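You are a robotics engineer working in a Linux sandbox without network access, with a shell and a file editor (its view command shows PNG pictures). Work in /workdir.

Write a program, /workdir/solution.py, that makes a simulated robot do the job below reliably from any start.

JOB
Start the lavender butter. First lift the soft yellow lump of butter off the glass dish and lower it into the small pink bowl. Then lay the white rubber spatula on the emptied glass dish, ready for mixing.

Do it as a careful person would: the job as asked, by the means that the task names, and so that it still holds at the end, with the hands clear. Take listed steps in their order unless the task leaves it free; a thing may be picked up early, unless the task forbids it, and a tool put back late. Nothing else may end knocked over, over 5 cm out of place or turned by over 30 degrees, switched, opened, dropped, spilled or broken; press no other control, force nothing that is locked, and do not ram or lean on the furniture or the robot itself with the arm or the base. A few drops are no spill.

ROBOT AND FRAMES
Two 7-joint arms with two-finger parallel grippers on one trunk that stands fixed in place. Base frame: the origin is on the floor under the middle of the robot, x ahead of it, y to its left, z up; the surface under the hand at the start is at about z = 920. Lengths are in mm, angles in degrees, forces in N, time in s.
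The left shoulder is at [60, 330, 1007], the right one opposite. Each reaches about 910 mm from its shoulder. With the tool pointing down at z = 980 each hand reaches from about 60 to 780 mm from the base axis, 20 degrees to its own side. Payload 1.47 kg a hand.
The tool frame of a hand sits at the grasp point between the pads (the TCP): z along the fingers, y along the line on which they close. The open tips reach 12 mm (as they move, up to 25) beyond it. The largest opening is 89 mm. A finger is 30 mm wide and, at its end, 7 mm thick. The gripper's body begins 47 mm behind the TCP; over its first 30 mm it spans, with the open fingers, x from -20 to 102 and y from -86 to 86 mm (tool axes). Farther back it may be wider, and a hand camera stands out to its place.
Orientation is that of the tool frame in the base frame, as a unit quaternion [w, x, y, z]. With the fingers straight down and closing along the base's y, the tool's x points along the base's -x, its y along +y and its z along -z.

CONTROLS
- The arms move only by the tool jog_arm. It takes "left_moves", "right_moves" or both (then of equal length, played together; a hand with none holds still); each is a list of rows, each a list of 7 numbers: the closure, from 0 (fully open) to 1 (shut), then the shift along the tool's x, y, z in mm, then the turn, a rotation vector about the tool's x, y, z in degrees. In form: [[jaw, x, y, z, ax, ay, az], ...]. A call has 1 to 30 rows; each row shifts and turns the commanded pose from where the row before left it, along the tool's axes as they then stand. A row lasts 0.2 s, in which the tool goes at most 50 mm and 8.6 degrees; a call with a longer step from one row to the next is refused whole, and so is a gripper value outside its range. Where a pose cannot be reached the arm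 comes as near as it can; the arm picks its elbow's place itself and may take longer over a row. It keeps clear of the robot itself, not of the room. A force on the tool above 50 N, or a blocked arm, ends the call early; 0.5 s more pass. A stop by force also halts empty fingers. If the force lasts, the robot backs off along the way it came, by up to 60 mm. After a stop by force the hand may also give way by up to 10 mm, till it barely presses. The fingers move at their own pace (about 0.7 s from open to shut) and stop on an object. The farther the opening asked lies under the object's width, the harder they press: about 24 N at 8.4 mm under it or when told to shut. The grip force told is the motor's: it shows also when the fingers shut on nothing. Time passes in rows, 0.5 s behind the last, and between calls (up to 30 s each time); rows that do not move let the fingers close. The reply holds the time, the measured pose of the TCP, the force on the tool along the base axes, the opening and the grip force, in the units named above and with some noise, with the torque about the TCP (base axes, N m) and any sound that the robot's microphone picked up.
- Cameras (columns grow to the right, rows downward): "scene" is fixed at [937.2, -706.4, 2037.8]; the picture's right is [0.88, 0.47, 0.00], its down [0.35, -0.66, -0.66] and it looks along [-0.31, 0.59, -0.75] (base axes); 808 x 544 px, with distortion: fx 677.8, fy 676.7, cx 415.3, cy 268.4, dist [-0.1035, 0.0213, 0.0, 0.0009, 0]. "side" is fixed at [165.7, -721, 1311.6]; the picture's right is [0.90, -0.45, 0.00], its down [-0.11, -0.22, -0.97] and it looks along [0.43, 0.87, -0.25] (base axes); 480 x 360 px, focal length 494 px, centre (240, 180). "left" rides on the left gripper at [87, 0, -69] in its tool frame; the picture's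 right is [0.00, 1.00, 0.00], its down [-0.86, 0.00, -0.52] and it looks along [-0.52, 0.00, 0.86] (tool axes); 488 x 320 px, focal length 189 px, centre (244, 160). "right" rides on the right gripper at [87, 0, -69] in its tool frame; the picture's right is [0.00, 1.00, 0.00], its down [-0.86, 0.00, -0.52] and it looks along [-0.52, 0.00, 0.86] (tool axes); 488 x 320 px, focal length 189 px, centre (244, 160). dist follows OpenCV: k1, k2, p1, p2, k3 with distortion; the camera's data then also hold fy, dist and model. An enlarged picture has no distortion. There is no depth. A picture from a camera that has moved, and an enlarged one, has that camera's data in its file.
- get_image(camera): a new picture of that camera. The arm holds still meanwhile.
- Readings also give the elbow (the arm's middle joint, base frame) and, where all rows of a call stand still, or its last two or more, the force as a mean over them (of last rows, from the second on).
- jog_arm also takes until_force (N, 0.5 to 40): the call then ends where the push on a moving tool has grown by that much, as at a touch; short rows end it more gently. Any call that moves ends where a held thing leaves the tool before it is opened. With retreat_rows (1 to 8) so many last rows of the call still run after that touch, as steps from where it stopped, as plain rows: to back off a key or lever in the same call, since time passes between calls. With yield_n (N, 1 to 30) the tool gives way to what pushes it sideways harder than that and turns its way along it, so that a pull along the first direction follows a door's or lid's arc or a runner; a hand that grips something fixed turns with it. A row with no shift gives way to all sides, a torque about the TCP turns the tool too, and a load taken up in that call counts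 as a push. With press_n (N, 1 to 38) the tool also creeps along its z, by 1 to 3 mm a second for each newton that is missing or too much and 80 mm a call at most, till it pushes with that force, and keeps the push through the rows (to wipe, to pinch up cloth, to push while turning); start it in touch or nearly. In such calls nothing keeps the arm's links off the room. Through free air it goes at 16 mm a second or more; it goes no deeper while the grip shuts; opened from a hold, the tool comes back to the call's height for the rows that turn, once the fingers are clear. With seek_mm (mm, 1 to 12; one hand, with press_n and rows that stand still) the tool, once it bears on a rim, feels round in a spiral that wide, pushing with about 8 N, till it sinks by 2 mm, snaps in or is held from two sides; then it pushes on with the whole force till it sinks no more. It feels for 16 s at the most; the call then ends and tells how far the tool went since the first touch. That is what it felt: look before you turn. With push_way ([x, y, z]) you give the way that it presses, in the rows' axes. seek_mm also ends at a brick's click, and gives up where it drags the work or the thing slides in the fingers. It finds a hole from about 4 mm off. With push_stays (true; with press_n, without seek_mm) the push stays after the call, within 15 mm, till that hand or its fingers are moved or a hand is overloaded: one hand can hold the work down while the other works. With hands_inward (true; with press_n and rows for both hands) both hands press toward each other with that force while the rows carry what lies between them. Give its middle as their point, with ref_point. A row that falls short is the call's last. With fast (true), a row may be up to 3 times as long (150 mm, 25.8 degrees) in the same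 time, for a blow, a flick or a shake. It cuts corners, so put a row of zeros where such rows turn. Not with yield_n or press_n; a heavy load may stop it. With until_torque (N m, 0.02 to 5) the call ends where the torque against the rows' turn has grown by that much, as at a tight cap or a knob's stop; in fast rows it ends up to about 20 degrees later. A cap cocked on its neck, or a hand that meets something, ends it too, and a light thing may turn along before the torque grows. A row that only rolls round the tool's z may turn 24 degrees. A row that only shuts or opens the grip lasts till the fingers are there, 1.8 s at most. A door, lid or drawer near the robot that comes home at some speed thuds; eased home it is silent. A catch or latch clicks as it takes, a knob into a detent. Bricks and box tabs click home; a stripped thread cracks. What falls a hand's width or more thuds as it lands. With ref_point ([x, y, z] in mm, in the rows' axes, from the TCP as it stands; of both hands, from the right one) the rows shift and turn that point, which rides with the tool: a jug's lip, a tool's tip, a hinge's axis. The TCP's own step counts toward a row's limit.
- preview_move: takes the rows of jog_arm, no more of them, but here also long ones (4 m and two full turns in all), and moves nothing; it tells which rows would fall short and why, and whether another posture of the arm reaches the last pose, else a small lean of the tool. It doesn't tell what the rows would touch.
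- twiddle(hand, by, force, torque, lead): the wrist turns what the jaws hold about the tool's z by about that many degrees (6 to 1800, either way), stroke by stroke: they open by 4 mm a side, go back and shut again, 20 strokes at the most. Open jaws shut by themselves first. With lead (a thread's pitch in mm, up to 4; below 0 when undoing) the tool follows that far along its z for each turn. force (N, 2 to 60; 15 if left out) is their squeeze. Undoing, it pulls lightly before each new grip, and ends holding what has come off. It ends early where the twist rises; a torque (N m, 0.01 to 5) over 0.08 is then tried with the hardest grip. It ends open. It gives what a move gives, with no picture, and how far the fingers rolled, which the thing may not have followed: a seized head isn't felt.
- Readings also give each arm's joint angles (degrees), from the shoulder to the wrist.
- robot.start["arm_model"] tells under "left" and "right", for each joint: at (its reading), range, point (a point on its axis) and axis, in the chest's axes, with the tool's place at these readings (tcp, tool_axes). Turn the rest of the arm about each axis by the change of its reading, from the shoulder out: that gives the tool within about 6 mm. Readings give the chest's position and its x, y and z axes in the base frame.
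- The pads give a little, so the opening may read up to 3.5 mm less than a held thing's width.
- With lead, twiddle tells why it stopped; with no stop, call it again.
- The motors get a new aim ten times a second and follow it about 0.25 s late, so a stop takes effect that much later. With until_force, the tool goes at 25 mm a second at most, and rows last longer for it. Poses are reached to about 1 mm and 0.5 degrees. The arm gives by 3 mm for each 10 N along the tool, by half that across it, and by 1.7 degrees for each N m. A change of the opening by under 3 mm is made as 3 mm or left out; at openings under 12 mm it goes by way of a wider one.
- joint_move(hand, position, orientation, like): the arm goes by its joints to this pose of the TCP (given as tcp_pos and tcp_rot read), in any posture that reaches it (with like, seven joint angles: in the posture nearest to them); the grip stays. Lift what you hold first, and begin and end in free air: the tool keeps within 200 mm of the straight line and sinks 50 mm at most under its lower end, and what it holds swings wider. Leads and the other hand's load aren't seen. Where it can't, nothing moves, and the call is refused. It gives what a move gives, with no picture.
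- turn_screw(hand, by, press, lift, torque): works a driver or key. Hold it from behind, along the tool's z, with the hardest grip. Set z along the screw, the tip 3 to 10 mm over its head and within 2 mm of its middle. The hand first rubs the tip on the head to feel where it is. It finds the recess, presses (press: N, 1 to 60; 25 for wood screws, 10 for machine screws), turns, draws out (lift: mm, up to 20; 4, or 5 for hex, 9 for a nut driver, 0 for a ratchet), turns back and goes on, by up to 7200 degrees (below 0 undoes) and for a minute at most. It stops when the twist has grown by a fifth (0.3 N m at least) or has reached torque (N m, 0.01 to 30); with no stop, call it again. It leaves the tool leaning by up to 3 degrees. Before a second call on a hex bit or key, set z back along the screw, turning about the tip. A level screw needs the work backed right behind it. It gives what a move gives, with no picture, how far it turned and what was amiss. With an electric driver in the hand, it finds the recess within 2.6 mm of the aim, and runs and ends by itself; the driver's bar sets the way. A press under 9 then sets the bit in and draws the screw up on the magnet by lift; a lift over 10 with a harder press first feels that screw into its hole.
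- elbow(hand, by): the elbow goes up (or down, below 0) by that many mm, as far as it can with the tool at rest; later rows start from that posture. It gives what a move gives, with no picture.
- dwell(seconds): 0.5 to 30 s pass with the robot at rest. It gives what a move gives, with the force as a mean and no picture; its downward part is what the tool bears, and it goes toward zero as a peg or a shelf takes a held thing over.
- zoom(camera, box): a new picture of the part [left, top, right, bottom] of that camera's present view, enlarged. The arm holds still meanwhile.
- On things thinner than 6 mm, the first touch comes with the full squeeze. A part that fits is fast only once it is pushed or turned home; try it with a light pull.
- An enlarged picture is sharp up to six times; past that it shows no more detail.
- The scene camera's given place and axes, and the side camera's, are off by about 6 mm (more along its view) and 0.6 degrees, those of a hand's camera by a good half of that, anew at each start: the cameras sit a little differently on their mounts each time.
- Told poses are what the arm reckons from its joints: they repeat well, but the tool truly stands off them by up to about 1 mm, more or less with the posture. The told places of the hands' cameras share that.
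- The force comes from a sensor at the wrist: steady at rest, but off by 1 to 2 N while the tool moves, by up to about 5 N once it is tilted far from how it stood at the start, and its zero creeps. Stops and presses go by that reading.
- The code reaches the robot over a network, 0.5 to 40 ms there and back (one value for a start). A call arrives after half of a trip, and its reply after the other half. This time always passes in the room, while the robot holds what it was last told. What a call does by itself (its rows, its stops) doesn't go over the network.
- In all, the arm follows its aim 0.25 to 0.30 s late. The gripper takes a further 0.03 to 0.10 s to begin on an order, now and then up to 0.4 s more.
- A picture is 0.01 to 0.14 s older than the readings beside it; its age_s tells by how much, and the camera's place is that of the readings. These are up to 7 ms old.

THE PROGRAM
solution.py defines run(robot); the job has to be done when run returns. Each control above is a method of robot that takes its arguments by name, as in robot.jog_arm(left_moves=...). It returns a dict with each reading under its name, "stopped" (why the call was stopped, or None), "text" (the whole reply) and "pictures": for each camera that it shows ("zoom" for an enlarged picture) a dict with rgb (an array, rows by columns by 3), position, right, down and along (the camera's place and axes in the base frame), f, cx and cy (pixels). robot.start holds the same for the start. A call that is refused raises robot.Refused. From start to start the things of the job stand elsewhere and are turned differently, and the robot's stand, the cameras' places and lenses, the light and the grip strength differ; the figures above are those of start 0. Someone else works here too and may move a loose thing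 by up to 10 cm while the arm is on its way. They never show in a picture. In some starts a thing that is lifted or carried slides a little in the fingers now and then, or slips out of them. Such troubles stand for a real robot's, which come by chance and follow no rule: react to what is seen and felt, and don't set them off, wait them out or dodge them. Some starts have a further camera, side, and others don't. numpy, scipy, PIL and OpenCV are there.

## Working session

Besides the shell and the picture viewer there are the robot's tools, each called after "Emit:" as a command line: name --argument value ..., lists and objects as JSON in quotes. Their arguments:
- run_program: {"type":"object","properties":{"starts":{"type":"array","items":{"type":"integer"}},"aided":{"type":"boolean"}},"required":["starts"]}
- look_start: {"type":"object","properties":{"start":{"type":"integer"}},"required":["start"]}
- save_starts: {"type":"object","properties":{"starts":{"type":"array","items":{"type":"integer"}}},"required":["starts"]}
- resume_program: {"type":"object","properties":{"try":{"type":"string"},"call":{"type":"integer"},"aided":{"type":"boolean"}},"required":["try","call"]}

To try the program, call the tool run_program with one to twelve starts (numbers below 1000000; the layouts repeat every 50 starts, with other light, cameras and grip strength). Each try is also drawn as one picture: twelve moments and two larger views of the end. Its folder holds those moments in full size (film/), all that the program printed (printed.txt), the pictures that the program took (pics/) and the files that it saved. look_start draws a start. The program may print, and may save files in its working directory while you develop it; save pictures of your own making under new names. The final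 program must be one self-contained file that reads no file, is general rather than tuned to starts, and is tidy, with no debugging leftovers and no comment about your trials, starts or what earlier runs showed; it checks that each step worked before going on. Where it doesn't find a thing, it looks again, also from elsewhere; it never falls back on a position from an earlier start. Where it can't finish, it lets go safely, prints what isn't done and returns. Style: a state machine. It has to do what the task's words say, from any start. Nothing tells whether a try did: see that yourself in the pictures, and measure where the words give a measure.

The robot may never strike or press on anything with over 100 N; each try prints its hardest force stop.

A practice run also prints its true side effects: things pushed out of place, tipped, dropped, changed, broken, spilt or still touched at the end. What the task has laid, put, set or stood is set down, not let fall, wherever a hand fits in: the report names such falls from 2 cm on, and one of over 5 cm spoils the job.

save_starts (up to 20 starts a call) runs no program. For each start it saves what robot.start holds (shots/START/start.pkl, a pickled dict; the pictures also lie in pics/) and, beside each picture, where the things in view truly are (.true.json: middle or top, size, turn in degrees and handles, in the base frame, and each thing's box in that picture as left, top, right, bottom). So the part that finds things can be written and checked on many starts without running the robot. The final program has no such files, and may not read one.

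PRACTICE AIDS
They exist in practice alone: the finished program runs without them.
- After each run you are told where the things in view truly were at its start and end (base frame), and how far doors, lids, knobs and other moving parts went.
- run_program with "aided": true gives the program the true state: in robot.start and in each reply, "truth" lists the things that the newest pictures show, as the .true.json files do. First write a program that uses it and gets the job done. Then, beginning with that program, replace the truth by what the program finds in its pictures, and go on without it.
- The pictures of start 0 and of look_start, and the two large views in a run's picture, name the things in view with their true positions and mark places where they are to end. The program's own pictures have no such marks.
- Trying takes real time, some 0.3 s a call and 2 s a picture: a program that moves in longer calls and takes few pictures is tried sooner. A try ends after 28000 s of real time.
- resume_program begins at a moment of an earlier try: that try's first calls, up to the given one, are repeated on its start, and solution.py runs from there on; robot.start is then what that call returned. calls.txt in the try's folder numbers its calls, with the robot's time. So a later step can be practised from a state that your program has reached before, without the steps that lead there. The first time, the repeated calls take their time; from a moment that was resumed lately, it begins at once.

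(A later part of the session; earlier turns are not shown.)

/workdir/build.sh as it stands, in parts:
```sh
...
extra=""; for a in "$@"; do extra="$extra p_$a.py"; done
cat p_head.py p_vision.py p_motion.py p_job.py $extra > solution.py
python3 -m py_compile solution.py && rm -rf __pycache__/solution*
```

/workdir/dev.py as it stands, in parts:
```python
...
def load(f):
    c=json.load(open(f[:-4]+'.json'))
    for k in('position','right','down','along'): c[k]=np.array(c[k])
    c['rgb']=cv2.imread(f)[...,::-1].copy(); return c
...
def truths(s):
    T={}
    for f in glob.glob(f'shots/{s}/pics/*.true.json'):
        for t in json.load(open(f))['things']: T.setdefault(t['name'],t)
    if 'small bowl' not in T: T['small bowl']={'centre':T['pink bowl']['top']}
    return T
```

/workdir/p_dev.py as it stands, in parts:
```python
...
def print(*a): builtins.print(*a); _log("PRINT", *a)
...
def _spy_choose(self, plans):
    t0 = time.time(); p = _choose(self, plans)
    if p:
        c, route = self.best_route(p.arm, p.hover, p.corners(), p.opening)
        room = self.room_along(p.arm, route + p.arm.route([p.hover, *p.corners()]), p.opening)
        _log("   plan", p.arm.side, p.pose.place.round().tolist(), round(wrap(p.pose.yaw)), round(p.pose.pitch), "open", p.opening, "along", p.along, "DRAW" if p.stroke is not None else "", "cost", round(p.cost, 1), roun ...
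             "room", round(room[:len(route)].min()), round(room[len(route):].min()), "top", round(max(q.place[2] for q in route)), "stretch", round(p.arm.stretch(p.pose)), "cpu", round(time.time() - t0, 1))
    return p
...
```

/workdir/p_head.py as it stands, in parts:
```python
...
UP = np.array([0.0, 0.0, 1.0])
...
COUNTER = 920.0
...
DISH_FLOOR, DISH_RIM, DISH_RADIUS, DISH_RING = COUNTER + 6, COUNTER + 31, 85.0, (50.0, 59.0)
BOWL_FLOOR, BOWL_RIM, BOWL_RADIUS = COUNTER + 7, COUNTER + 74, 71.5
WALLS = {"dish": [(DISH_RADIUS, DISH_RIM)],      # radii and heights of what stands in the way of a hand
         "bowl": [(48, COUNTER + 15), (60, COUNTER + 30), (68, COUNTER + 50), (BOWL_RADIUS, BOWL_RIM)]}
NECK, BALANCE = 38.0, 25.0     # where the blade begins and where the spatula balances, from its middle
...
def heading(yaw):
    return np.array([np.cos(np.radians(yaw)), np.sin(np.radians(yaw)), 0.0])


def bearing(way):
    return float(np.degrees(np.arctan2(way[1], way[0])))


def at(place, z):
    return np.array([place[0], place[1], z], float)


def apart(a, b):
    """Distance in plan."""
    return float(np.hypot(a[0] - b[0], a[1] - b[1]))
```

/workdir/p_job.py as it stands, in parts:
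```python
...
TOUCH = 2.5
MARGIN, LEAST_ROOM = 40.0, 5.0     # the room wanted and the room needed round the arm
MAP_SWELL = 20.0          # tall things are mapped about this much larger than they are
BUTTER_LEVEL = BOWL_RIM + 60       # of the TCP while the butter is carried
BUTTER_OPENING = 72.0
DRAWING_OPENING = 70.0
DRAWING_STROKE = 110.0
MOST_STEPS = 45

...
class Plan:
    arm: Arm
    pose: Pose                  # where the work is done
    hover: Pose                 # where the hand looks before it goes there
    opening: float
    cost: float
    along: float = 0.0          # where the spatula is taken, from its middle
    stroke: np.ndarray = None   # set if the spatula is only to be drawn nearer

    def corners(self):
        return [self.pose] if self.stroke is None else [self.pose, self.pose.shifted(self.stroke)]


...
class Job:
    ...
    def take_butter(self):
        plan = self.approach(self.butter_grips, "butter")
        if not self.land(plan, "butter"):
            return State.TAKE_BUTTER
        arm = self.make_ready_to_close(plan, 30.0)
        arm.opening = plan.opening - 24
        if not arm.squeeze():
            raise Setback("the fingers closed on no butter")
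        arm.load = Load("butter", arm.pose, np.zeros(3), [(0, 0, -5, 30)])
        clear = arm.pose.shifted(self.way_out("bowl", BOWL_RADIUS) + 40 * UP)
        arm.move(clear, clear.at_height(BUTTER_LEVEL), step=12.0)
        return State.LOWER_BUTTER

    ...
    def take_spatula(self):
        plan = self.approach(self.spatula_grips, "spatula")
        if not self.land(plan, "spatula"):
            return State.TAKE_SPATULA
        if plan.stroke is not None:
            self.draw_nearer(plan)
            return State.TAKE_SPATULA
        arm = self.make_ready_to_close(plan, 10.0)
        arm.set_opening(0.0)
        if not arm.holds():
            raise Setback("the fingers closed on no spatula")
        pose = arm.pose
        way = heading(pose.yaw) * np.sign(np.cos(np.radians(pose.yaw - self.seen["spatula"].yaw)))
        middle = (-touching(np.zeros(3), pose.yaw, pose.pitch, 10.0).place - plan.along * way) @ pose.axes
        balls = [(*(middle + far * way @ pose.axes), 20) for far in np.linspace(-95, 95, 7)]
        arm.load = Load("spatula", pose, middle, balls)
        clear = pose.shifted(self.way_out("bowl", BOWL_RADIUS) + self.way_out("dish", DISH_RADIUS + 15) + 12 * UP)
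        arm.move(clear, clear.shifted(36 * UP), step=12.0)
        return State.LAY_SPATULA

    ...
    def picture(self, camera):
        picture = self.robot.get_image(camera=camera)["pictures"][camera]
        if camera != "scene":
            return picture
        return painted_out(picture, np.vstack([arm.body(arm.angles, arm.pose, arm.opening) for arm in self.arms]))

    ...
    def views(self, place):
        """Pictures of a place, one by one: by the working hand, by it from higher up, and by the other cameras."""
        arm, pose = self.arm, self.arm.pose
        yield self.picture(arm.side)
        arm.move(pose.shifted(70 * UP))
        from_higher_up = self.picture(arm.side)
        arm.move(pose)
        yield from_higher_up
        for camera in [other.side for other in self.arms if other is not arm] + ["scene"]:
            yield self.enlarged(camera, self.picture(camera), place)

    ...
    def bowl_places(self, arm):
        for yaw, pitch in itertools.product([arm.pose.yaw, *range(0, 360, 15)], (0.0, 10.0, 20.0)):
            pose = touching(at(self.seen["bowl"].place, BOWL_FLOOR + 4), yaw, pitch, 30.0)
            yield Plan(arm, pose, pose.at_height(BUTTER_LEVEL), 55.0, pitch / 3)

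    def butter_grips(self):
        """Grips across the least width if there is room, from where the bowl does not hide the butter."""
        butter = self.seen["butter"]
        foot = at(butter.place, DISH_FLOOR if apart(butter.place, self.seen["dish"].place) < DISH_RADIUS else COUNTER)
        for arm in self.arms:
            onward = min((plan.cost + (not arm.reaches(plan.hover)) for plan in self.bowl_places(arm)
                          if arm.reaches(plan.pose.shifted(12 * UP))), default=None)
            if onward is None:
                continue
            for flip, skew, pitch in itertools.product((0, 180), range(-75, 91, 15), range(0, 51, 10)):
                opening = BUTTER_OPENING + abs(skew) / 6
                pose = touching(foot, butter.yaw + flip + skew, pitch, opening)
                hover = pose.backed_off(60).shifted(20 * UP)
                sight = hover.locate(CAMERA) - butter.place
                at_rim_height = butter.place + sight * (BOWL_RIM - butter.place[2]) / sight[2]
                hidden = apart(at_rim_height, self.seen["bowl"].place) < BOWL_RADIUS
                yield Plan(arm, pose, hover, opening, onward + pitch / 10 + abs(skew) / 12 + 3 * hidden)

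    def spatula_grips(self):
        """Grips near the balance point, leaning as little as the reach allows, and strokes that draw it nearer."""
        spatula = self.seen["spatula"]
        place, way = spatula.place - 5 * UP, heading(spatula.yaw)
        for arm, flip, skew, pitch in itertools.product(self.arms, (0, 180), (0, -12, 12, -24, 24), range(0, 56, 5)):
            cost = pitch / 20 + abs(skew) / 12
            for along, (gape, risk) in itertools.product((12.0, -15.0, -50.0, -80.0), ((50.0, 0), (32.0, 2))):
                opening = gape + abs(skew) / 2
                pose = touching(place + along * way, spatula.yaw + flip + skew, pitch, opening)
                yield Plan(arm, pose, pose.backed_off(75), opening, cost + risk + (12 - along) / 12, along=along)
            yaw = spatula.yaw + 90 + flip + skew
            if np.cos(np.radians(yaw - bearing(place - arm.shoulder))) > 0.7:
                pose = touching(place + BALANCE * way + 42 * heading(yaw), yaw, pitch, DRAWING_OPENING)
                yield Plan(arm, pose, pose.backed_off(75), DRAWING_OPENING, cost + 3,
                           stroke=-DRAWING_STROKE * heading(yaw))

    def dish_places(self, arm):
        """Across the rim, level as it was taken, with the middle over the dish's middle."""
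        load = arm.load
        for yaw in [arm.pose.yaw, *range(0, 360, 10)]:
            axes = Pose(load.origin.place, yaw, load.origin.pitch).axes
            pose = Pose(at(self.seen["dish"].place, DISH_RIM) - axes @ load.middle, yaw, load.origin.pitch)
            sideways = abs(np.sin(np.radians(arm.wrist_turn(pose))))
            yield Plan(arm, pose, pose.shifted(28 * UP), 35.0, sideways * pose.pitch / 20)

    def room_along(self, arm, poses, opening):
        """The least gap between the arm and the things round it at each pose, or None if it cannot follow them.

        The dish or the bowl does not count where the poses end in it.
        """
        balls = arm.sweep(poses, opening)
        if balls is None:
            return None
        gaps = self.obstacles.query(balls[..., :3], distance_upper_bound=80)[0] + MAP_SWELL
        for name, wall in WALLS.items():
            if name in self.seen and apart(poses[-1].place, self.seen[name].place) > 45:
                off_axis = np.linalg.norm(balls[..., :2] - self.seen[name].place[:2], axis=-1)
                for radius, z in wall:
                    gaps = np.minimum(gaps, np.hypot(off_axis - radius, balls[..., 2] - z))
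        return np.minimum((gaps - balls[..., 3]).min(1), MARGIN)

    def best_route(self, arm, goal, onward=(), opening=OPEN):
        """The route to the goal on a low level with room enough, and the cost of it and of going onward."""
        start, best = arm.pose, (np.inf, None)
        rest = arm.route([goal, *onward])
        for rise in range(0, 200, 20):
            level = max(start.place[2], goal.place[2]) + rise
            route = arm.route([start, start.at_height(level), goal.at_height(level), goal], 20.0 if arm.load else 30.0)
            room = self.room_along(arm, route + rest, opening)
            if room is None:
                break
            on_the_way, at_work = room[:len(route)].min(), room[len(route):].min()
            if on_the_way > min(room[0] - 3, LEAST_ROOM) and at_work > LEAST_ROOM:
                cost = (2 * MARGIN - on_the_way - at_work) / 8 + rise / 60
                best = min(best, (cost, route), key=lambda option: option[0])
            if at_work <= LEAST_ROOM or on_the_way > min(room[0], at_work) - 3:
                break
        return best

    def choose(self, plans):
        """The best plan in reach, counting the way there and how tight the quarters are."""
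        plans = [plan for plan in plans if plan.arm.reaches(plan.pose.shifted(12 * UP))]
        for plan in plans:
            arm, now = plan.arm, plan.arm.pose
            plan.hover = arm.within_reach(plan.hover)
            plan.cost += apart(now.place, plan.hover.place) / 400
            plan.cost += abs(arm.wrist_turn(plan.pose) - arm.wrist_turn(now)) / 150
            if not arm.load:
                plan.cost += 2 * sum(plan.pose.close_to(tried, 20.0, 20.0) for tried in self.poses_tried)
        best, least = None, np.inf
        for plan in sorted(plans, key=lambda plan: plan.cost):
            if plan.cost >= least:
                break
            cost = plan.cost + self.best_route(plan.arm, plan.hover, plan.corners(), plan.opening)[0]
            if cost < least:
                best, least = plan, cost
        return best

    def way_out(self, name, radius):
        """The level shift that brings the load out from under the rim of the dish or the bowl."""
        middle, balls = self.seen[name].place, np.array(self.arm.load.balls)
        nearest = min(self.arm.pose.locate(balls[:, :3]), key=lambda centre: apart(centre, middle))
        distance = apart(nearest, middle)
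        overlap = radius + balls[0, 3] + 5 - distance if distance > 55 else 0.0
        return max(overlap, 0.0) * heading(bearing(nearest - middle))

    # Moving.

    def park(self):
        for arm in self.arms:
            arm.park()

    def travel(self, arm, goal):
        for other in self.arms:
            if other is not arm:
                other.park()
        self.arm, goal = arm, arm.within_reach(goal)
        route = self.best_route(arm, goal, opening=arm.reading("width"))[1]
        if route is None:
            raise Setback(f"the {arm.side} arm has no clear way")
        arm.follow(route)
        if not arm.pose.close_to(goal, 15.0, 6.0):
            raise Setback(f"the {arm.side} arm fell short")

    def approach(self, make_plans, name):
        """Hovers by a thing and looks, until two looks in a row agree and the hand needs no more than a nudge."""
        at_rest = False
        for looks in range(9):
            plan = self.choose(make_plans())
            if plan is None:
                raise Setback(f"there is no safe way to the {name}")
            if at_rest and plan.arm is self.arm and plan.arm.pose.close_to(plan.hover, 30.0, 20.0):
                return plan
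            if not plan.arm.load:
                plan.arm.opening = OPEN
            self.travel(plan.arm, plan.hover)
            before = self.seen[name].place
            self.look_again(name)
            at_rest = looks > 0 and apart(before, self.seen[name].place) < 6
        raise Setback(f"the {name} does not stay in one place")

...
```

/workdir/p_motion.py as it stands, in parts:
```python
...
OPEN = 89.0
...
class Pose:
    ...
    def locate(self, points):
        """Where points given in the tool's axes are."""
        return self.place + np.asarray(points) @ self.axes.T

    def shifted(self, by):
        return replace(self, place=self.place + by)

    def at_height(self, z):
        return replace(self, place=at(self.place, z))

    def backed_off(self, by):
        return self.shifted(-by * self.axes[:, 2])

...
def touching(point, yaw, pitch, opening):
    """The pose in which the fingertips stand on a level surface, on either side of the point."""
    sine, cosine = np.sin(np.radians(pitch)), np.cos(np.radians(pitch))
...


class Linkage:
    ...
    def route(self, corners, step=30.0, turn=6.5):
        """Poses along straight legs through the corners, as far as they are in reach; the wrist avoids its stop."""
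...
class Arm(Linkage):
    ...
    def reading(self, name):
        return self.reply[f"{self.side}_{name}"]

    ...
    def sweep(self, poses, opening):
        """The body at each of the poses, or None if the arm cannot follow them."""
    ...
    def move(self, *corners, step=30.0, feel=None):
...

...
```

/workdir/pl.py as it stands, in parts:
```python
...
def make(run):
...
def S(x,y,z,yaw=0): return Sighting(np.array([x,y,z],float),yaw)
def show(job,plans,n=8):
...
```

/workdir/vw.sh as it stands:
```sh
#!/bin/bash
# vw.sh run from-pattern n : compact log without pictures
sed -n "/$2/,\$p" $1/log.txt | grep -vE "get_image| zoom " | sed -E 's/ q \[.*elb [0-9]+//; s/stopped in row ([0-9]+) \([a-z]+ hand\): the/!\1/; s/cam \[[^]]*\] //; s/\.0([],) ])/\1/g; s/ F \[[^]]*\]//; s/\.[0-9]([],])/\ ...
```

```bash
cd /workdir && cat >> pl.py <<'E'
def why(job,p):
    pre=p.arm.route([p.arm.pose,p.hover.at_height(1280),p.hover]); poses=[p.hover]+p.arm.route([p.hover,*p.corners()])
    B=p.arm.sweep(pre+poses,p.opening)[len(pre):]
    g,i=job.obstacles.query(B[...,:3]); g=g+MAP_SWELL-B[...,3]; k=np.unravel_index(g.argmin(),g.shape)
    print('  tall',round(g.min(),1),'pose',k[0],'of',len(B),'ball',k[1],B[k].round(),job.obstacles.data[i[k]])
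    for name,wall in WALLS.items():
        off=np.linalg.norm(B[...,:2]-job.seen[name].place[:2],axis=-1)
        g=np.min([np.hypot(off-r,B[...,2]-z) for r,z in wall],0)-B[...,3]; k=np.unravel_index(g.argmin(),g.shape)
        print('  ',name,round(g.min(),1),'pose',k[0],'ball',k[1],B[k].round())
E
cat > t4.py <<'E'
from pl import *
job=make('runs/016_start62')
job.seen=dict(dish=S(499,-66,922),bowl=S(425,205,994),butter=S(412,224,940),spatula=S(878,-116,929,276))
o=show(job,job.spatula_grips())
for r,p in o[:2]: why(job,p)
job=make('runs/016_start66')
job.seen=dict(dish=S(446,-25,922),bowl=S(468,193,994),butter=S(471,121,940,147))
o=show(job,job.butter_grips())
for r,p in o[:8:2]: why(job,p)
for s in sorted(int(x) for x in os.listdir('shots')):
    if s<30:
        T=truths(s); t=T['rubber spatula']; print(s,t['centre'][:2],t['yaw'],T['glass dish']['centre'][:2],T['small bowl']['centre'][:2], end=' | ' if s%2==0 else '\n')
E
export OMP_NUM_THREADS=1 OPENBLAS_NUM_THREADS=1; python3 t4.py | grep -v "^-\|^[0-9].[0-9] "
```

```text
2 in reach
  tall 3.6 pose 7 of 8 ball 20 [ 592. -239. 1059.   46.] [ 586. -264. 1045.]
   dish 98.3 pose 7 ball 1 [ 639. -166. 1064.   45.]
   bowl 310.6 pose 7 ball 2 [ 601. -170. 1091.   46.]
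  tall -21.2 pose 7 of 8 ball 20 [ 582. -254. 1027.   46.] [ 578. -256. 1025.]
   dish 96.9 pose 7 ball 20 [ 582. -254. 1027.   46.]
   bowl 363.3 pose 3 ball 19 [ 531. -259. 1088.   52.]
  tall 119.4 pose 3 of 4 ball 2 [ 461.  -73. 1103.   46.] [ 514. -184. 1025.]
   dish 5.8 pose 3 ball 3 [485.  50. 999.  42.]
   bowl 3.4 pose 3 ball 11 [430. 125. 938.  18.]
  tall 159.3 pose 3 of 4 ball 16 [ 245.  315. 1248.   52.] [ 370.  392. 1125.]
   dish 17.2 pose 3 ball 4 [ 450.   66. 1010.   42.]
   bowl 1.6 pose 3 ball 11 [430. 128. 937.  18.]
  tall 112.4 pose 3 of 4 ball 2 [ 512.  -70. 1104.   46.] [ 514. -184. 1025.]
   dish -0.5 pose 3 ball 13 [421.  77. 967.  26.]
   bowl 0.9 pose 3 ball 8 [510. 131. 938.  18.]
  tall 117.1 pose 3 of 4 ball 21 [ 434.  -89. 1096.   46.] [ 514. -184. 1025.]
   dish 9.5 pose 3 ball 13 [420.  85. 972.  26.]
   bowl -0.9 pose 3 ball 8 [509. 134. 938.  18.]
0 [835.0, 11.0] 1.0 [485.0, -74.0] [519.0, 145.0] | 1 [824.0, 145.0] -90.0 [435.0, -24.0] [452.0, 223.0]
2 [784.0, 125.0] -146.0 [485.0, -74.0] [518.0, 165.0] | 3 [798.0, 1.0] 143.0 [535.0, -24.0] [514.0, 244.0]
4 [827.0, -149.0] 75.0 [485.0, -74.0] [513.0, 175.0] | 5 [648.0, -109.0] 118.0 [465.0, -8.0] [484.0, 208.0]
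6 [741.0, 141.0] 14.0 [485.0, -74.0] [532.0, 205.0] | 7 [677.0, -100.0] -63.0 [504.0, -87.0] [534.0, 158.0]
8 [804.0, 46.0] 97.0 [514.0, -97.0] [520.0, 154.0] | 9 [782.0, -103.0] -55.0 [485.0, -24.0] [494.0, 226.0]
10 [798.0, -33.0] -170.0 [485.0, -74.0] [525.0, 199.0] | 11 [785.0, 2.0] 83.0 [535.0, -74.0] [568.0, 177.0]
12 [867.0, -120.0] -84.0 [485.0, -74.0] [411.0, 197.0] | 13 [796.0, 102.0] 21.0 [485.0, -74.0] [501.0, 179.0]
14 [863.0, 43.0] 110.0 [485.0, -74.0] [512.0, 178.0] | 15 [861.0, 62.0] 119.0 [535.0, -24.0] [584.0, 208.0]
16 [690.0, -40.0] 98.0 [435.0, -24.0] [467.0, 192.0] | 17 [793.0, 91.0] 66.0 [435.0, -24.0] [480.0, 186.0]
18 [741.0, -65.0] -94.0 [535.0, -24.0] [573.0, 242.0] | 19 [771.0, 168.0] -178.0 [485.0, -74.0] [510.0, 167.0]
20 [788.0, 123.0] -85.0 [485.0, -74.0] [540.0, 199.0] | 21 [660.0, -9.0] 92.0 [485.0, -24.0] [534.0, 208.0]
22 [857.0, 164.0] -53.0 [485.0, -24.0] [516.0, 220.0] | 23 [784.0, -36.0] -114.0 [500.0, -68.0] [514.0, 162.0]
24 [801.0, -82.0] -38.0 [505.0, -74.0] [534.0, 158.0] | 25 [777.0, -32.0] -20.0 [485.0, -74.0] [526.0, 168.0]
26 [880.0, 142.0] 21.0 [585.0, -74.0] [536.0, 190.0] | 27 [877.0, -152.0] 163.0 [535.0, -74.0] [584.0, 158.0]
28 [753.0, 93.0] 133.0 [518.0, -52.0] [534.0, 158.0] | 29 [673.0, 40.0] 131.0 [435.0, -24.0] [484.0, 208.0]
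```

```bash
cd /workdir && cat > cov.py <<'E'
from pl import *
from multiprocessing import Pool
cv2.setNumThreads(1)
J={}
def one(a):
    run,x,y,yaw=a
    if run not in J:
        J[run]=make(run); T=truths(int(run.split('start')[1]))
        J[run].seen=dict(dish=S(*T['glass dish']['centre'][:2],922),bowl=S(*T['small bowl']['centre'][:2],994))
    job=J[run]; job.seen['spatula']=S(x,y,929,yaw); t=time.time()
    p=job.choose(job.spatula_grips())
    return '.' if p is None else 'D' if p.stroke is not None and np.linalg.norm(p.stroke)>100 else 'd' if p.stroke is not None else {12:'G',-15:'g',-50:'h',-80:'e'}.get(p.along,'?')
xs=range(800,961,20); ys=(-190,-130,-60,0,130); yaws=(0,45,90,135,180,225,270,315)
for run in sys.argv[1:]:
    R=iter(Pool(2).map(one,[(run,x,y,w) for x in xs for y in ys for w in yaws],4))
    print(run,ys)
    for x in xs: print(x,' '.join(''.join(next(R) for w in yaws) for y in ys))
E
export OMP_NUM_THREADS=1 OPENBLAS_NUM_THREADS=1; time timeout 550 python3 cov.py runs/016_start62 runs/013_start27
```

```text
runs/016_start62 (-190, -130, -60, 0, 130)
800 GGDGGGDG GGGGGGDG GGGGGGGG GGGGGGGG GGDGGGDG
820 GGDGGGDG GGDGGGDG GGDGGGDG GGDGGGDG GGDGGGDG
840 GGDGGGDG GGDGGGDG GGDGGGDG GGDGGGDG GGDGGGDG
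860 GGDGGGDG GGDGGGDG GG.GGGDg GG.GGG.G GGDGGGDG
880 GGDGGGDG GG.GGGDG GG..GG.h gg.GGG.g GG.GGG.g
900 Gg.GGG.G Gg.GGG.g gg..GG.h hg.GGG.g gh..GG.h
920 gg.GGG.g gh..GG.e gh..GG.e hh.....h he..G..e
940 g...G..e hh..G... hh.....e ee.....e h.......
960 h....... he...... ee...... ee.....e e.......
runs/013_start27 (-190, -130, -60, 0, 130)
800 GGDGGGDG GGGGGGGG GGGGGGDG GGGGGGGG GGhGGGDG
820 GGDGGGDG GGDGGGDG GGDGGGDG GGDGGGDG GGDGGGDG
840 GGDGGGDG GGDGGGDG GGDGGGDG GGDGGGDg GGDGGGDG
860 GGDGGGDG GGDGGGDG GG.GGGDg GG.GGG.g GGDGGGDG
880 GgDGGGDG GG.GGGDG GG..GG.e gg.GGG.h GG.GGG.G
900 Gg.GGG.G Gh.GGG.g gh..GG.e gg..GG.h gg.GGG.g
920 gh.GGG.g ge..G..e gh..GG.e hh.....e ge..G...
940 gh..G..e he...... hh...... ee.....e h.......
960 hh...... he...... ee...... ee...... h.......
real	1m29.315s
user	2m53.770s
sys	0m0.350s
```

```bash
cd /workdir && ./vw.sh runs/016_start53 "DROP spat" 200 | grep -vE "ask(17|34|51|66|89) " | head -70
```

```text
DROP spatula at 69
93 t158.8 jog l n18 f ask0 [597, -17, 1008] [-36, 30, 0] w 0 20.8 
   TRUE rubber spatula [607, -29, 953] 144 29 [918, 988]
94 t159.9 jog l n3 f ask0 [597, -17, 1007] [-36, 30, 0] w 0 21.4 
PRINT LAY_SPATULA: the spatula slipped out of the fingers
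95 t161 jog l n3 f ask0 [597, -17, 1007] [-36, 30, 0] w 0 21.1 
   find dish 140 ([531, -35, 922], 0, 0.68)
   find bowl 140 ([511, 222, 994], 0, 0.77)
   find butter 140 ([515, 227, 940], 21, 0)
   find spatula 140 ([610, -46, 956], 149, 0.79)
   plan right [624, -10, 969] 35 0 open 70 along 0 DRAW cost 6.9 0 room 40 40 top 1280 stretch 609 cpu 12.0
   find spatula 140 ([599, -39, 933], 136, 0.84)
   find dish 40 ([536, -24, 922], 0, 0.7)
   plan right [612, 10, 950] 46 15 open 70 along 0 DRAW cost 3.9 0 room 40 40 top 1045 stretch 538 cpu 2.1
   find spatula 140 ([600, -38, 933], 138, 0.79)
   find dish 40 ([536, -24, 922], 0, 0.66)
   plan right [616, 3, 946] 36 0 open 70 along 0 DRAW cost 4.1 0 room 40 40 top 1023 stretch 602 cpu 2.6
114 t208.1 jog r n3 f ask70 [616, 3, 1021] [35, -0, 0] w 70 0 
115 t211.2 jog r n13 f4 ask70 [616, 3, 970] [36, -0, -0] w 70 0.3 !13 forc
   TRUE rubber spatula [604, -32, 950] 149 14 [919, 981]
116 t212.3 jog r n22 f2.5 ask70 [616, 3, 969] [36, -0, -0] w 70 0.2 !3 force
117 t213.3 jog r n22 f2.5 ask70 [616, 3, 969] [36, -0, 0] w 70 0.9 !3 force
   felt None 23.3 pitch 0
118 t214.6 jog r n4 f ask70 [615, 3, 1020] [36, -0, -0] w 70 0.1 
   find spatula 140 ([591, -48, 929], 137, 0.77)
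   find dish 40 ([536, -26, 922], 0, 0.76)
   plan right [579, -36, 951] -43 45 open 50 along 12  cost 3 0 room 40 40 top 1020 stretch 506 cpu 1.2
   find spatula 140 ([604, -33, 929], 149, 0.93)
   find dish 40 ([534, -26, 922], 0, 0.73)
   plan right [614, 13, 946] 47 20 open 70 along 0 DRAW cost 5.8 0 room 40 40 top 1017 stretch 520 cpu 6.5
   find spatula 140 ([598, -40, 929], 143, 0.85)
   find dish 40 ([539, -21, 922], 0, 0.7)
   plan right [582, -29, 950] -37 50 open 50 along 12  cost 3.2 0 room 40 40 top 1017 stretch 490 cpu 1.5
   find spatula 140 ([604, -34, 929], 149, 0.93)
   find dish 40 ([534, -26, 922], 0, 0.75)
   plan right [614, 12, 946] 47 20 open 70 along 0 DRAW cost 5.7 0 room 40 40 top 1017 stretch 519 cpu 5.4
   find spatula 140 ([600, -41, 929], 143, 0.84)
   find dish 40 ([537, -24, 922], 0, 0.69)
   plan right [615, 3, 947] 41 25 open 70 along 0 DRAW cost 5.3 0 room 40 40 top 1017 stretch 494 cpu 4.5
   find spatula 140 ([600, -38, 929], 144, 0.89)
   find dish 40 ([536, -24, 922], 0, 0.79)
   plan right [614, 7, 946] 42 20 open 70 along 0 DRAW cost 5 0 room 40 40 top 1017 stretch 515 cpu 8.0
130 t265.4 jog r n1 f ask70 [594, -9, 1016] [41, 20, -0] w 70 0.2 
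131 t268.7 jog r n13 f4 ask70 [611, 5, 967] [42, 20, 0] w 70 0.7 !13 forc
   TRUE glass dish [537, -22, 935] 76 0 [920, 951]
132 t269.6 jog r n21 f2.5 ask70 [611, 4, 967] [42, 20, 0] w 70 0.8 !2 force
133 t270.6 jog r n21 f2.5 ask70 [611, 4, 967] [42, 20, -0] w 70 0.3 !2 force
   felt None 20.6 pitch 20
134 t271.9 jog r n4 f ask70 [594, -9, 1016] [41, 19, 0] w 70 0.1 
   find spatula 140 ([606, -36, 942], 143, 0.72)
   find dish 40 ([537, -23, 922], 0, 0.77)
136 t278.7 jog r n1 f ask70 [595, -10, 1017] [42, 20, -0] w 70 0 
137 t281.9 jog r n13 f4 ask70 [612, 4, 967] [42, 20, -0] w 70 0.5 !13 forc
   TRUE rubber spatula [606, -30, 950] 148 14 [919, 981]
138 t282.8 jog r n21 f2.5 ask70 [611, 4, 966] [42, 20, -0] w 70 0 !2 force
139 t283.9 jog r n21 f2.5 ask70 [611, 4, 966] [42, 20, -0] w 70 0.4 !3 force
   felt None 20.3 pitch 20
140 t284.6 jog r n1 f ask70 [612, 4, 969] [42, 20, -0] w 70 0 
141 t288.1 jog r n11 f ask70 [529, -69, 969] [42, 20, -0] w 70 0.2 
   TRUE rubber spatula [535, -84, 949] 101 13 [919, 979]
   TRUE glass dish [502, -28, 935] 38 0 [920, 951]
142 t289 jog r n2 f ask70 [533, -66, 1009] [42, 20, -0] w 70 0.1 
   plan right [540, -68, 962] -37 55 open 50 along 12  cost 3.4 0 room 40 40 top 1009 stretch 433 cpu 1.7
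   find spatula 140 ([536, -87, 942], 104, 0.88)
   find dish 40 ([503, -30, 922], 0, 0.8)
   plan right [572, -70, 955] -10 0 open 70 along 0 DRAW cost 5.5 0 room 40 40 top 1030 stretch 535 cpu 6.5
   find spatula 140 ([516, -88, 929], 90, 0.8)
   find dish 40 ([501, -29, 922], 0, 0.76)
   plan right [517, -71, 951] -90 45 open 50 along 12  cost 3 0 room 40 40 top 1031 stretch 582 cpu 1.5
   find spatula 140 ([532, -84, 929], 102, 0.84)
```

```bash
cd /workdir && ./vw.sh runs/016_start58 "DROP spat" 200 | grep -vE "ask(17|34|51|66|89) " | head -50;  echo; ./vw.sh runs/016_start68 "DROP spat" 200 | grep -vE "ask(17|34|51|66|89) " | head -60
```

```text
DROP spatula at 89
114 t237.7 jog l n16 f ask0 [593, -59, 1007] [-99, 19, 0] w 0 17.4 
   TRUE rubber spatula [602, -79, 926] 85 12 [916, 936]
115 t238.8 jog l n3 f ask0 [593, -59, 1007] [-99, 19, 0] w 0 18.2 
PRINT LAY_SPATULA: the spatula slipped out of the fingers
116 t240 jog l n3 f ask0 [593, -59, 1007] [-99, 19, 0] w 0 18.4 
   find dish 140 ([520, -110, 922], 0, 0.96)
   find bowl 140 ([529, 135, 994], 0, 0.74)
   find butter 140 ([521, 141, 940], 15, 0)
   find spatula 140 ([617, -115, 956], 85, 0.85)
   plan right [661, -94, 969] -5 0 open 70 along 0 DRAW cost 4.6 0 room 40 40 top 1280 stretch 607 cpu 2.6
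   find spatula 140 ([607, -83, 933], 85, 0.81)
   find dish 40 ([515, -96, 922], 0, 0.86)
   plan right [651, -53, 946] 7 0 open 70 along 0 DRAW cost 4.2 0 room 40 40 top 1045 stretch 606 cpu 2.4
   find spatula 140 ([607, -81, 933], 85, 0.82)
   find dish 40 ([515, -98, 922], 0, 0.79)
   plan right [651, -52, 946] 7 0 open 70 along 0 DRAW cost 4 0 room 40 40 top 1021 stretch 607 cpu 2.1
134 t279.1 jog r n1 f ask70 [651, -51, 1020] [7, -0, 0] w 69.9 0.2 
135 t282.3 jog r n13 f4 ask70 [650, -51, 958] [6, -0, 0] w 69.9 0 
136 t284.4 jog r n18 f2.5 ask70 [651, -51, 942] [6, -0, 0] w 69.9 0.2 !8 force
   felt None -4.1 pitch 0
   find spatula 140 None
138 t291.4 jog r n1 f ask70 [651, -51, 944] [6, -0, 0] w 69.9 0.1 
139 t294.1 jog r n11 f ask70 [542, -65, 945] [6, -0, 0] w 69.9 0.7 
   TRUE rubber spatula [537, -93, 924] 113 1 [918, 930]
   TRUE glass dish [447, -100, 935] 86 0 [920, 951]
140 t295.1 jog r n2 f ask70 [546, -65, 984] [6, -0, 0] w 69.9 0 
   plan right [543, -78, 951] 85 0 open 50 along 12  cost 0.6 0.1 room 40 39 top 1026 stretch 506 cpu 1.1
   find spatula 140 ([539, -93, 929], 112, 0.86)
   plan right [535, -83, 947] 112 0 open 50 along 12  cost 0.2 0 room 40 40 top 1026 stretch 496 cpu 0.9
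   find spatula 140 ([537, -92, 929], 113, 0.84)
   plan right [533, -81, 947] 113 0 open 50 along 12  cost 0 0 room 40 40 top 1022 stretch 495 cpu 0.8
145 t308.3 jog r n1 f ask50 [532, -81, 1021] [113, -0, 0] w 50 0 
146 t311.7 jog r n13 f4 ask50 [533, -81, 962] [112, 0, 0] w 50 0.1 !13 forc
147 t312.8 jog r n19 f2.5 ask50 [533, -81, 962] [113, -0, 0] w 50 0.1 !3 force
148 t313.9 jog r n19 f2.5 ask50 [532, -81, 960] [113, -0, 0] w 50 0 !3 force
   felt None 13.6 pitch 0
149 t315.4 jog r n5 f ask50 [534, -80, 1023] [113, 0, -0] w 50 0 
   find spatula 140 ([537, -92, 929], 113, 0.83)
151 t317.8 jog r n1 f ask50 [532, -81, 1021] [113, -0, 0] w 50 0.1 
152 t321.3 jog r n13 f4 ask50 [532, -82, 959] [113, 0, 0] w 50 0.1 !13 forc
153 t322.4 jog r n18 f2.5 ask50 [532, -81, 959] [112, 0, 0] w 50 0.3 !3 force
154 t323.4 jog r n18 f2.5 ask50 [532, -81, 959] [112, 0, 0] w 50 0.7 !3 force
   felt None 12.9 pitch 0
155 t324.2 jog r n1 f ask50 [533, -81, 962] [113, -0, 0] w 50 0 
156 t325.4 jog r n1 f ask0 [532, -80, 965] [113, -0, 0] w 17.6 22.7 
   TRUE glass dish [461, -111, 935] 98 0 [920, 951]
157 t326.7 jog r n4 f ask0 [532, -81, 1011] [113, -0, 0] w 0 18.8 !4 held 
158 t327.9 jog r n3 f ask0 [532, -81, 1010] [113, 0, 0] w 0 19.2 
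PRINT TAKE_SPATULA: the spatula slipped out of the fingers

DROP spatula at 67
91 t159.5 jog r n16 f ask0 [586, -45, 1007] [48, 29, 0] w 0 17.1 
   TRUE rubber spatula [594, -37, 953] -131 0 [948, 958]
92 t160.7 jog r n3 f ask0 [586, -44, 1007] [48, 29, 0] w 0 17.5 
PRINT LAY_SPATULA: the spatula slipped out of the fingers
93 t161.8 jog r n3 f ask0 [586, -44, 1007] [48, 29, 0] w 0 17.5 
   find dish 140 ([522, -20, 922], 0, 0.73)
   find bowl 140 ([566, 243, 994], 0, 0.83)
   find butter 140 ([557, 241, 940], 96, 0)
   find spatula 140 ([581, -36, 956], 228, 0.93)
   plan left [597, -84, 971] -42 5 open 70 along 0 DRAW cost 5.4 0 room 40 40 top 1280 stretch 615 cpu 5.5
   find spatula 140 ([590, -40, 956], 230, 0.9)
   find dish 40 ([533, -26, 922], 0, 0.57)
   plan left [607, -87, 971] -40 5 open 70 along 0 DRAW cost 3.3 0 room 40 40 top 1045 stretch 625 cpu 1.7
   find spatula 140 ([590, -40, 956], 230, 0.87)
   find dish 40 ([533, -24, 922], 0, 0.58)
   plan left [607, -87, 971] -40 5 open 70 along 0 DRAW cost 3.3 0 room 40 40 top 1045 stretch 625 cpu 1.7
112 t201.2 jog l n1 f ask70 [593, -75, 1045] [-39, 4, -0] w 69.6 0.1 
113 t204.5 jog l n13 f4 ask70 [607, -86, 982] [-39, 5, 0] w 69.6 0 
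114 t208.3 jog l n18 f2.5 ask70 [607, -86, 940] [-39, 5, 0] w 69.6 0.2 !17 force
   felt None -30.2 pitch 5
115 t210.5 jog l n8 f ask70 [593, -74, 1045] [-39, 5, 0] w 69.6 0.1 
   find spatula 140 ([590, -40, 956], 230, 0.88)
   find dish 40 ([533, -24, 922], 0, 0.57)
117 t213 jog l n1 f ask70 [592, -75, 1046] [-39, 4, -0] w 69.6 0.1 
118 t216.4 jog l n14 f4 ask70 [607, -86, 982] [-40, 5, -0] w 69.6 0.1 
119 t220.3 jog l n18 f2.5 ask70 [607, -87, 940] [-40, 5, -0] w 69.6 0 !17 force
   felt None -30.1 pitch 5
120 t221.1 jog l n1 f ask70 [607, -87, 942] [-40, 5, -0] w 69.6 0.1 
121 t223.8 jog l n11 f ask70 [522, -16, 942] [-40, 5, -0] w 69.6 0.4 
   TRUE rubber spatula [511, 32, 953] -130 0 [948, 958]
   TRUE glass dish [452, 43, 935] 77 0 [920, 951]
   TRUE teaspoon [360, 93, 884] -143 61 [815, 952]
122 t224.8 jog l n2 f ask70 [526, -20, 982] [-40, 5, -0] w 69.6 0.1 
   plan left [532, -7, 974] 50 0 open 50 along 12  cost 0.6 0 room 40 40 top 1049 stretch 547 cpu 0.6
   find spatula 140 ([510, 29, 956], 231, 0.87)
   find dish 40 None
   plan left [504, 22, 978] 51 30 open 50 along 12  cost 1.6 4.3 room 40 5 top 1050 stretch 505 cpu 8.5
   find spatula 140 ([510, 27, 956], 230, 0.9)
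   find dish 40 None
   plan left [503, 20, 978] 50 25 open 50 along 12  cost 1.3 4.3 room 40 5 top 1046 stretch 506 cpu 6.1
127 t248.6 jog l n1 f ask50 [483, -4, 1046] [50, 24, 0] w 49.7 0 
128 t251.7 jog l n13 f4 ask50 [503, 20, 989] [50, 24, 0] w 49.7 0.1 
129 t253.4 jog l n18 f2.5 ask50 [503, 19, 977] [50, 24, 0] w 49.7 0 !6 force 
   felt None 0.1 pitch 25
   find spatula 140 ([511, 28, 956], 230, 0.77)
131 t255.9 jog l n1 f ask50 [503, 19, 980] [50, 24, 0] w 49.7 0.1 
132 t257.1 jog l n1 f ask0 [503, 19, 981] [50, 24, 0] w 10.5 24.1 
133 t258.5 jog l n4 f ask0 [503, 19, 1028] [50, 24, 0] w 10.1 24.2 
   TRUE rubber spatula [514, 33, 999] -130 0 [995, 1004]
   plan left [524, -17, 980] -40 25 open 35 along 0  cost 0.8 0 room 40 40 top 1029 stretch 439 cpu 0.0
134 t262.3 jog l n16 f ask0 [525, -17, 1008] [-39, 24, 0] w 10.1 23.8 
   TRUE rubber spatula [538, -28, 979] 140 0 [974, 984]
   find dish 140 None
136 t263.6 jog l n3 f ask0 [524, -17, 1077] [-39, 24, 0] w 10.1 23.6 
   TRUE rubber spatula [538, -28, 1049] 140 0 [1044, 1053]
138 t264.8 jog l n3 f ask0 [525, -17, 1008] [-39, 24, 0] w 0.7 8.8 
   TRUE rubber spatula [538, -33, 970] 141 42 [952, 989]
139 t265.3 jog l n3 f ask0 [524, -16, 1008] [-39, 24, 0] w 0 19.6 !1 held t
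   TRUE rubber spatula [525, -43, 947] 143 166 [917, 978]
```

```bash
cd /workdir && ./vw.sh runs/016_start52 "DROP spat" 400 | grep -E "find|plan|felt|PRINT|TRUE|ask0" | head -75
```

```text
103 t183.6 jog l n21 f ask0 [561, -25, 1007] [-5, 24, 0] w 0 21.1 
   TRUE rubber spatula [579, -22, 948] 178 14 [920, 976]
104 t184.7 jog l n3 f ask0 [561, -25, 1007] [-5, 24, 0] w 0 21.8 
PRINT LAY_SPATULA: the spatula slipped out of the fingers
105 t185.9 jog l n3 f ask0 [561, -25, 1007] [-5, 24, 0] w 0 21.2 
   find dish 140 ([493, -85, 922], 0, 0.68)
   find bowl 140 ([527, 148, 994], 0, 0.87)
   find butter 140 ([518, 164, 940], 159, 0)
   find spatula 140 ([580, -35, 956], 176, 0.91)
   plan right [630, -39, 974] -4 0 open 50 along -50  cost 6.8 0.4 room 40 37 top 1280 stretch 603 cpu 12.0
   find spatula 140 ([579, -22, 956], 177, 0.79)
   find dish 40 ([483, -76, 922], 0, 0.66)
   plan right [629, -25, 974] -3 0 open 50 along -50  cost 5.2 0 room 40 40 top 1049 stretch 608 cpu 5.7
   find spatula 140 ([578, -22, 956], 178, 0.8)
   find dish 40 ([483, -76, 922], 0, 0.63)
   plan right [628, -25, 974] -2 0 open 50 along -50  cost 5.2 0 room 40 40 top 1049 stretch 608 cpu 3.8
   felt None -26.6 pitch 0
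   find spatula 140 ([575, -22, 956], 178, 0.78)
   find dish 40 ([483, -76, 922], 0, 0.42)
   felt None -26.8 pitch 0
132 t248.4 jog r n1 f ask0 [627, -25, 950] [-2, 0, 0] w 12.7 27.9 
133 t250.7 jog r n9 f ask0 [617, 37, 997] [-2, 0, 0] w 12.3 27.5 
   TRUE rubber spatula [568, 39, 979] 178 4 [967, 991]
PRINT LAY_SPATULA: there is no safe way to the dish
134 t252.2 jog r n3 f ask0 [617, 37, 997] [-2, 0, 0] w 12.3 27.6 
135 t254.6 jog r n20 f2.5 ask0 [616, 36, 970] [-2, -0, 0] w 12.3 28.2 !9 force
   TRUE rubber spatula [568, 39, 955] 178 2 [946, 963]
   TRUE rubber spatula [570, 38, 935] 177 53 [912, 958]
   find dish 140 ([495, -85, 922], 0, 0.93)
   find bowl 140 ([527, 148, 994], 0, 0.86)
   find butter 140 ([519, 164, 940], 159, 0)
   find spatula 140 None
   find spatula 140 None
   find spatula 140 None
   find spatula 400 None
   find spatula 400 None
   find spatula 400 None
   find spatula 250 ([566, 37, 933], 178, 0.71)
   plan left [647, 35, 951] -2 0 open 50 along -80  cost 8.3 0 room 40 40 top 1163 stretch 611 cpu 15.1
   find spatula 140 None
   find spatula 140 ([567, 37, 933], 177, 0.63)
   find dish 40 ([484, -74, 922], 0, 0.9)
   find bowl 40 ([517, 165, 994], 0, 0.77)
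   plan left [618, 35, 951] -3 0 open 50 along -50  cost 5.2 0.3 room 40 37 top 1028 stretch 587 cpu 6.8
   find spatula 140 ([562, 37, 933], 177, 0.68)
   find dish 40 ([484, -71, 922], 0, 0.8)
   find bowl 40 ([520, 163, 994], 0, 0.46)
   plan left [613, 35, 951] -3 0 open 50 along -50  cost 5.2 1.2 room 40 30 top 1026 stretch 583 cpu 6.8
   felt None -3.7 pitch 0
   find spatula 140 None
163 t375.8 jog l n1 f ask0 [612, 35, 950] [-3, -0, -0] w 5.1 26.6 
164 t377.4 jog l n5 f ask0 [614, 45, 998] [-3, -0, -0] w 5.1 26.5 
   TRUE rubber spatula [571, 48, 981] 177 90 [957, 1005]
PRINT LAY_SPATULA: there is no safe way to the dish
165 t378.9 jog l n3 f ask0 [613, 45, 998] [-3, -0, -0] w 5.1 26.3 
166 t379.8 jog l n2 f ask0 [613, 35, 995] [-3, -0, -0] w 5.1 26.3 
   TRUE rubber spatula [570, 38, 979] 177 90 [955, 1003]
167 t382.6 jog l n19 f2.5 ask0 [613, 35, 959] [-3, -0, -0] w 5.1 26.9 !11 force
   TRUE rubber spatula [569, 38, 943] 177 90 [919, 966]
   TRUE rubber spatula [571, 38, 937] 177 90 [910, 964]
   find dish 140 ([495, -85, 922], 0, 0.93)
   find bowl 140 ([527, 148, 994], 0, 0.86)
   find butter 140 ([519, 164, 940], 159, 0)
   find spatula 140 None
   find spatula 140 None
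   find spatula 140 None
   find spatula 400 None
   find spatula 400 None
   find spatula 400 None
   find spatula 250 None
   find spatula 250 ([575, 32, 933], 178, 0.57)
   plan left [624, 31, 952] 178 5 open 50 along -50  cost 7.2 1.4 room 40 29 top 1162 stretch 615 cpu 11.6
   find spatula 140 None
   find spatula 140 None
   find spatula 140 ([570, 17, 956], 170, 0.56)
```

```bash
cd /workdir && python3 - <<'E'
def sub(s,a,b):
    assert s.count(a)==1,(s.count(a),a)
    return s.replace(a,b)
s=open('p_job.py').read()
s=sub(s,'''MARGIN, LEAST_ROOM = 40.0, 5.0     # the room wanted and the room needed round the arm
MAP_SWELL = 20.0          # tall things are mapped about this much larger than they are
BUTTER_LEVEL = BOWL_RIM + 60       # of the TCP while the butter is carried
BUTTER_OPENING = 72.0
DRAWING_OPENING = 70.0
DRAWING_STROKE = 110.0
''','''MARGIN = 35.0             # the room wanted round the arm
LEAST_ROOM = -3.0         # the balls that stand for the arm are roomier than it is
MAP_SWELL = 12.0          # tall things are mapped at least this much larger than they are
BUTTER_LEVEL = BOWL_RIM + 60
BUTTER_OPENING = 72.0

# Ways to take the spatula and to draw it nearer: where along it, the opening, how far beyond it, and a cost.
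SPATULA_GRIPS = [(along, opening, 0, (12 - along) / 12 + (50 - opening) / 9)
                 for along in (12, -15, -50, -80) for opening in (50, 32)]
SPATULA_HOOKS = [(BALANCE, 70, 42, 3), (10, 24, 28, 5), (-45, 24, 28, 6), (-90, 24, 28, 7), (80, 24, 42, 7)]
''')
s=sub(s,'''    cost: float
    along:''','''    cost: float
    avoid: tuple                # of dish and bowl, those that the work is not done in
    along:''')
s=sub(s,'''self.way_out("bowl", BOWL_RADIUS) + 40 * UP''','''self.way_out(["bowl"]) + 40 * UP''')
s=sub(s,'''self.way_out("bowl", BOWL_RADIUS) + self.way_out("dish", DISH_RADIUS + 15) + 12 * UP''','''self.way_out(plan.avoid) + 12 * UP''')
s=sub(s,'''arm.move(pose.shifted(70 * UP))
        from_higher_up = self.picture(arm.side)
        arm.move(pose)
''','''arm.move(pose.shifted(70 * UP), step=15.0)
        from_higher_up = self.picture(arm.side)
        arm.move(pose, step=15.0)
''')
s=sub(s,'55.0, pitch / 3)','55.0, pitch / 3, ("dish",))')
s=sub(s,'''        foot = at(butter.place, DISH_FLOOR if apart(butter.place, self.seen["dish"].place) < DISH_RADIUS else COUNTER)
''','''        on_dish = apart(butter.place, self.seen["dish"].place) < DISH_RADIUS
        foot, avoid = at(butter.place, DISH_FLOOR if on_dish else COUNTER), ("bowl",) if on_dish else tuple(WALLS)
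''')
s=sub(s,'abs(skew) / 12 + 3 * hidden)','abs(skew) / 12 + 3 * hidden, avoid)')
a=s.index('    def spatula_grips'); b=s.index('    def dish_places')
s=s[:a]+'''    def spatula_grips(self):
        """Grips near the balance point, leaning as little as the reach allows, and strokes that draw it nearer."""
        spatula = self.seen["spatula"]
        foot, way = spatula.place - 5 * UP, heading(spatula.yaw)
        from_dish = min(apart(foot + along * way, self.seen["dish"].place) for along in range(-95, 96, 10))
        avoid = ("bowl",) if from_dish < 70 else tuple(WALLS)
        room_to_draw = min(apart(foot, self.seen[name].place) for name in WALLS) > 200
        for arm, flip, skew, pitch in itertools.product(self.arms, (0, 180), (0, -12, 12, -24, 24), range(0, 56, 5)):
            yaw, cost = spatula.yaw + flip + skew, pitch / 20 + abs(skew) / 12
            for along, opening, _, extra in SPATULA_GRIPS:
                opening += abs(skew) / 2
                pose = touching(foot + along * way, yaw, pitch, opening)
                yield Plan(arm, pose, pose.backed_off(75), opening, cost + extra, avoid, along)
            outward = heading(yaw + 90)
            if room_to_draw and outward @ heading(bearing(foot - arm.shoulder)) > 0.7:
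                for (along, opening, beyond, extra), length in itertools.product(SPATULA_HOOKS, (110, 70)):
                    pose = touching(foot + along * way + beyond * outward, yaw + 90, pitch, opening)
                    yield Plan(arm, pose, pose.backed_off(75), opening, cost + extra + (110 - length) / 20, avoid,
                               stroke=-length * outward)

'''+s[b:]
s=sub(s,'35.0, sideways * pose.pitch / 20)','35.0, sideways * pose.pitch / 20, ("bowl",))')
s=sub(s,'''    def room_along(self, arm, poses, opening):
        """The least gap between the arm and the things round it at each pose, or None if it cannot follow them.

        The dish or the bowl does not count where the poses end in it.
        """
''','''    def room_along(self, arm, poses, opening, avoid):
        """The least gap between the arm and the things round it at each pose, or None if it cannot follow them."""
''')
s=sub(s,'''        for name, wall in WALLS.items():
            if name in self.seen and apart(poses[-1].place, self.seen[name].place) > 45:
                off_axis = np.linalg.norm(balls[..., :2] - self.seen[name].place[:2], axis=-1)
                for radius, z in wall:
                    gaps = np.minimum(gaps, np.hypot(off_axis - radius, balls[..., 2] - z))
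''','''        for name in self.seen.keys() & avoid:
            off_axis = np.linalg.norm(balls[..., :2] - self.seen[name].place[:2], axis=-1)
            for radius, z in WALLS[name]:
                gaps = np.minimum(gaps, np.hypot(off_axis - radius, balls[..., 2] - z))
''')
s=sub(s,'def best_route(self, arm, goal, onward=(), opening=OPEN):','def best_route(self, arm, goal, opening, avoid, onward=()):')
s=sub(s,'room = self.room_along(arm, route + rest, opening)','room = self.room_along(arm, route + rest, opening, avoid)')
s=sub(s,'cost = (2 * MARGIN - on_the_way - at_work) / 8 + rise / 60','cost = ((MARGIN - on_the_way) ** 2 + (MARGIN - at_work) ** 2) / 160 + rise / 60')
s=sub(s,'self.best_route(plan.arm, plan.hover, plan.corners(), plan.opening)[0]','self.best_route(plan.arm, plan.hover, plan.opening, plan.avoid, plan.corners())[0]')
a=s.index('    def way_out'); b=s.index('    # Moving.')
s=s[:a]+'''    def way_out(self, vessels):
        """The level shift that brings the load out from under the rims of these vessels."""
        balls, shift = np.array(self.arm.load.balls), np.zeros(3)
        for name in vessels:
            middle, (rim, _) = self.seen[name].place, WALLS[name][-1]
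            nearest = min(self.arm.pose.locate(balls[:, :3]), key=lambda centre: apart(centre, middle))
            overlap = rim + 10 + balls[0, 3] - apart(nearest, middle)
            shift += max(overlap, 0.0) * heading(bearing(nearest - middle))
        return shift

'''+s[b:]
s=sub(s,'def travel(self, arm, goal):','def travel(self, arm, goal, avoid=tuple(WALLS)):')
s=sub(s,'self.best_route(arm, goal, opening=arm.reading("width"))[1]','self.best_route(arm, goal, arm.reading("width"), avoid)[1]')
s=sub(s,'self.travel(plan.arm, plan.hover)','self.travel(plan.arm, plan.hover, plan.avoid)')
open('p_job.py','w').write(s)
s=open('p_dev.py').read()
s=sub(s,'self.best_route(p.arm, p.hover, p.corners(), p.opening)','self.best_route(p.arm, p.hover, p.opening, p.avoid, p.corners())')
s=sub(s,'*p.corners()]), p.opening)','*p.corners()]), p.opening, p.avoid)')
s=sub(s,'"DRAW" if p.stroke is not None else ""','"DRAW%d" % np.linalg.norm(p.stroke) if p.stroke is not None else ""')
open('p_dev.py','w').write(s)
s=open('pl.py').read()
s=sub(s,'pre+poses,p.opening)\n        out','pre+poses,p.opening,p.avoid)\n        out')
open('pl.py','w').write(s)
s=open('cov.py').read()
s=sub(s,"'D' if p.stroke is not None and np.linalg.norm(p.stroke)>100 else 'd' if p.stroke is not None","('DW' if np.linalg.norm(p.stroke)>100 else 'dw')[p.opening<50] if p.stroke is not None")
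open('cov.py','w').write(s)
E
export OMP_NUM_THREADS=1 OPENBLAS_NUM_THREADS=1; time timeout 570 python3 cov.py runs/016_start62
```

```text
runs/016_start62 (-190, -130, -60, 0, 130)
800 GGDGGGGG GGGGGGGG GGGGGGGG GGGGGGGG GGDGGGDG
820 GGDGGGDG GGDGGGDG GGDGGGDG GGDGGGDG GGDGGGDG
840 GGDGGGDG GGDGGGDG GGDGGGDG GGDGGGDG GGDGGGDG
860 GGDGGGDG GGDGGGDG GGWGGGDg GGWGGGWG GGWGGGWg
880 GGDGGGDG GGWGGGWG GGWWGGWh ggWGGGWh GGWGGGWW
900 GgWGGGWG GgWGGGWg ggWWGG.h gg.GGG.g ggWWGGWW
920 gW.GGW.g gh.wGW.e gh..GG.W hh.....e he.WG..W
940 gW..GW.e hW..G..w he.....e ee.....e hw.....W
960 hW...... he...... ee...... ee.....e e.......
real	0m52.520s
user	1m43.056s
sys	0m0.203s
```

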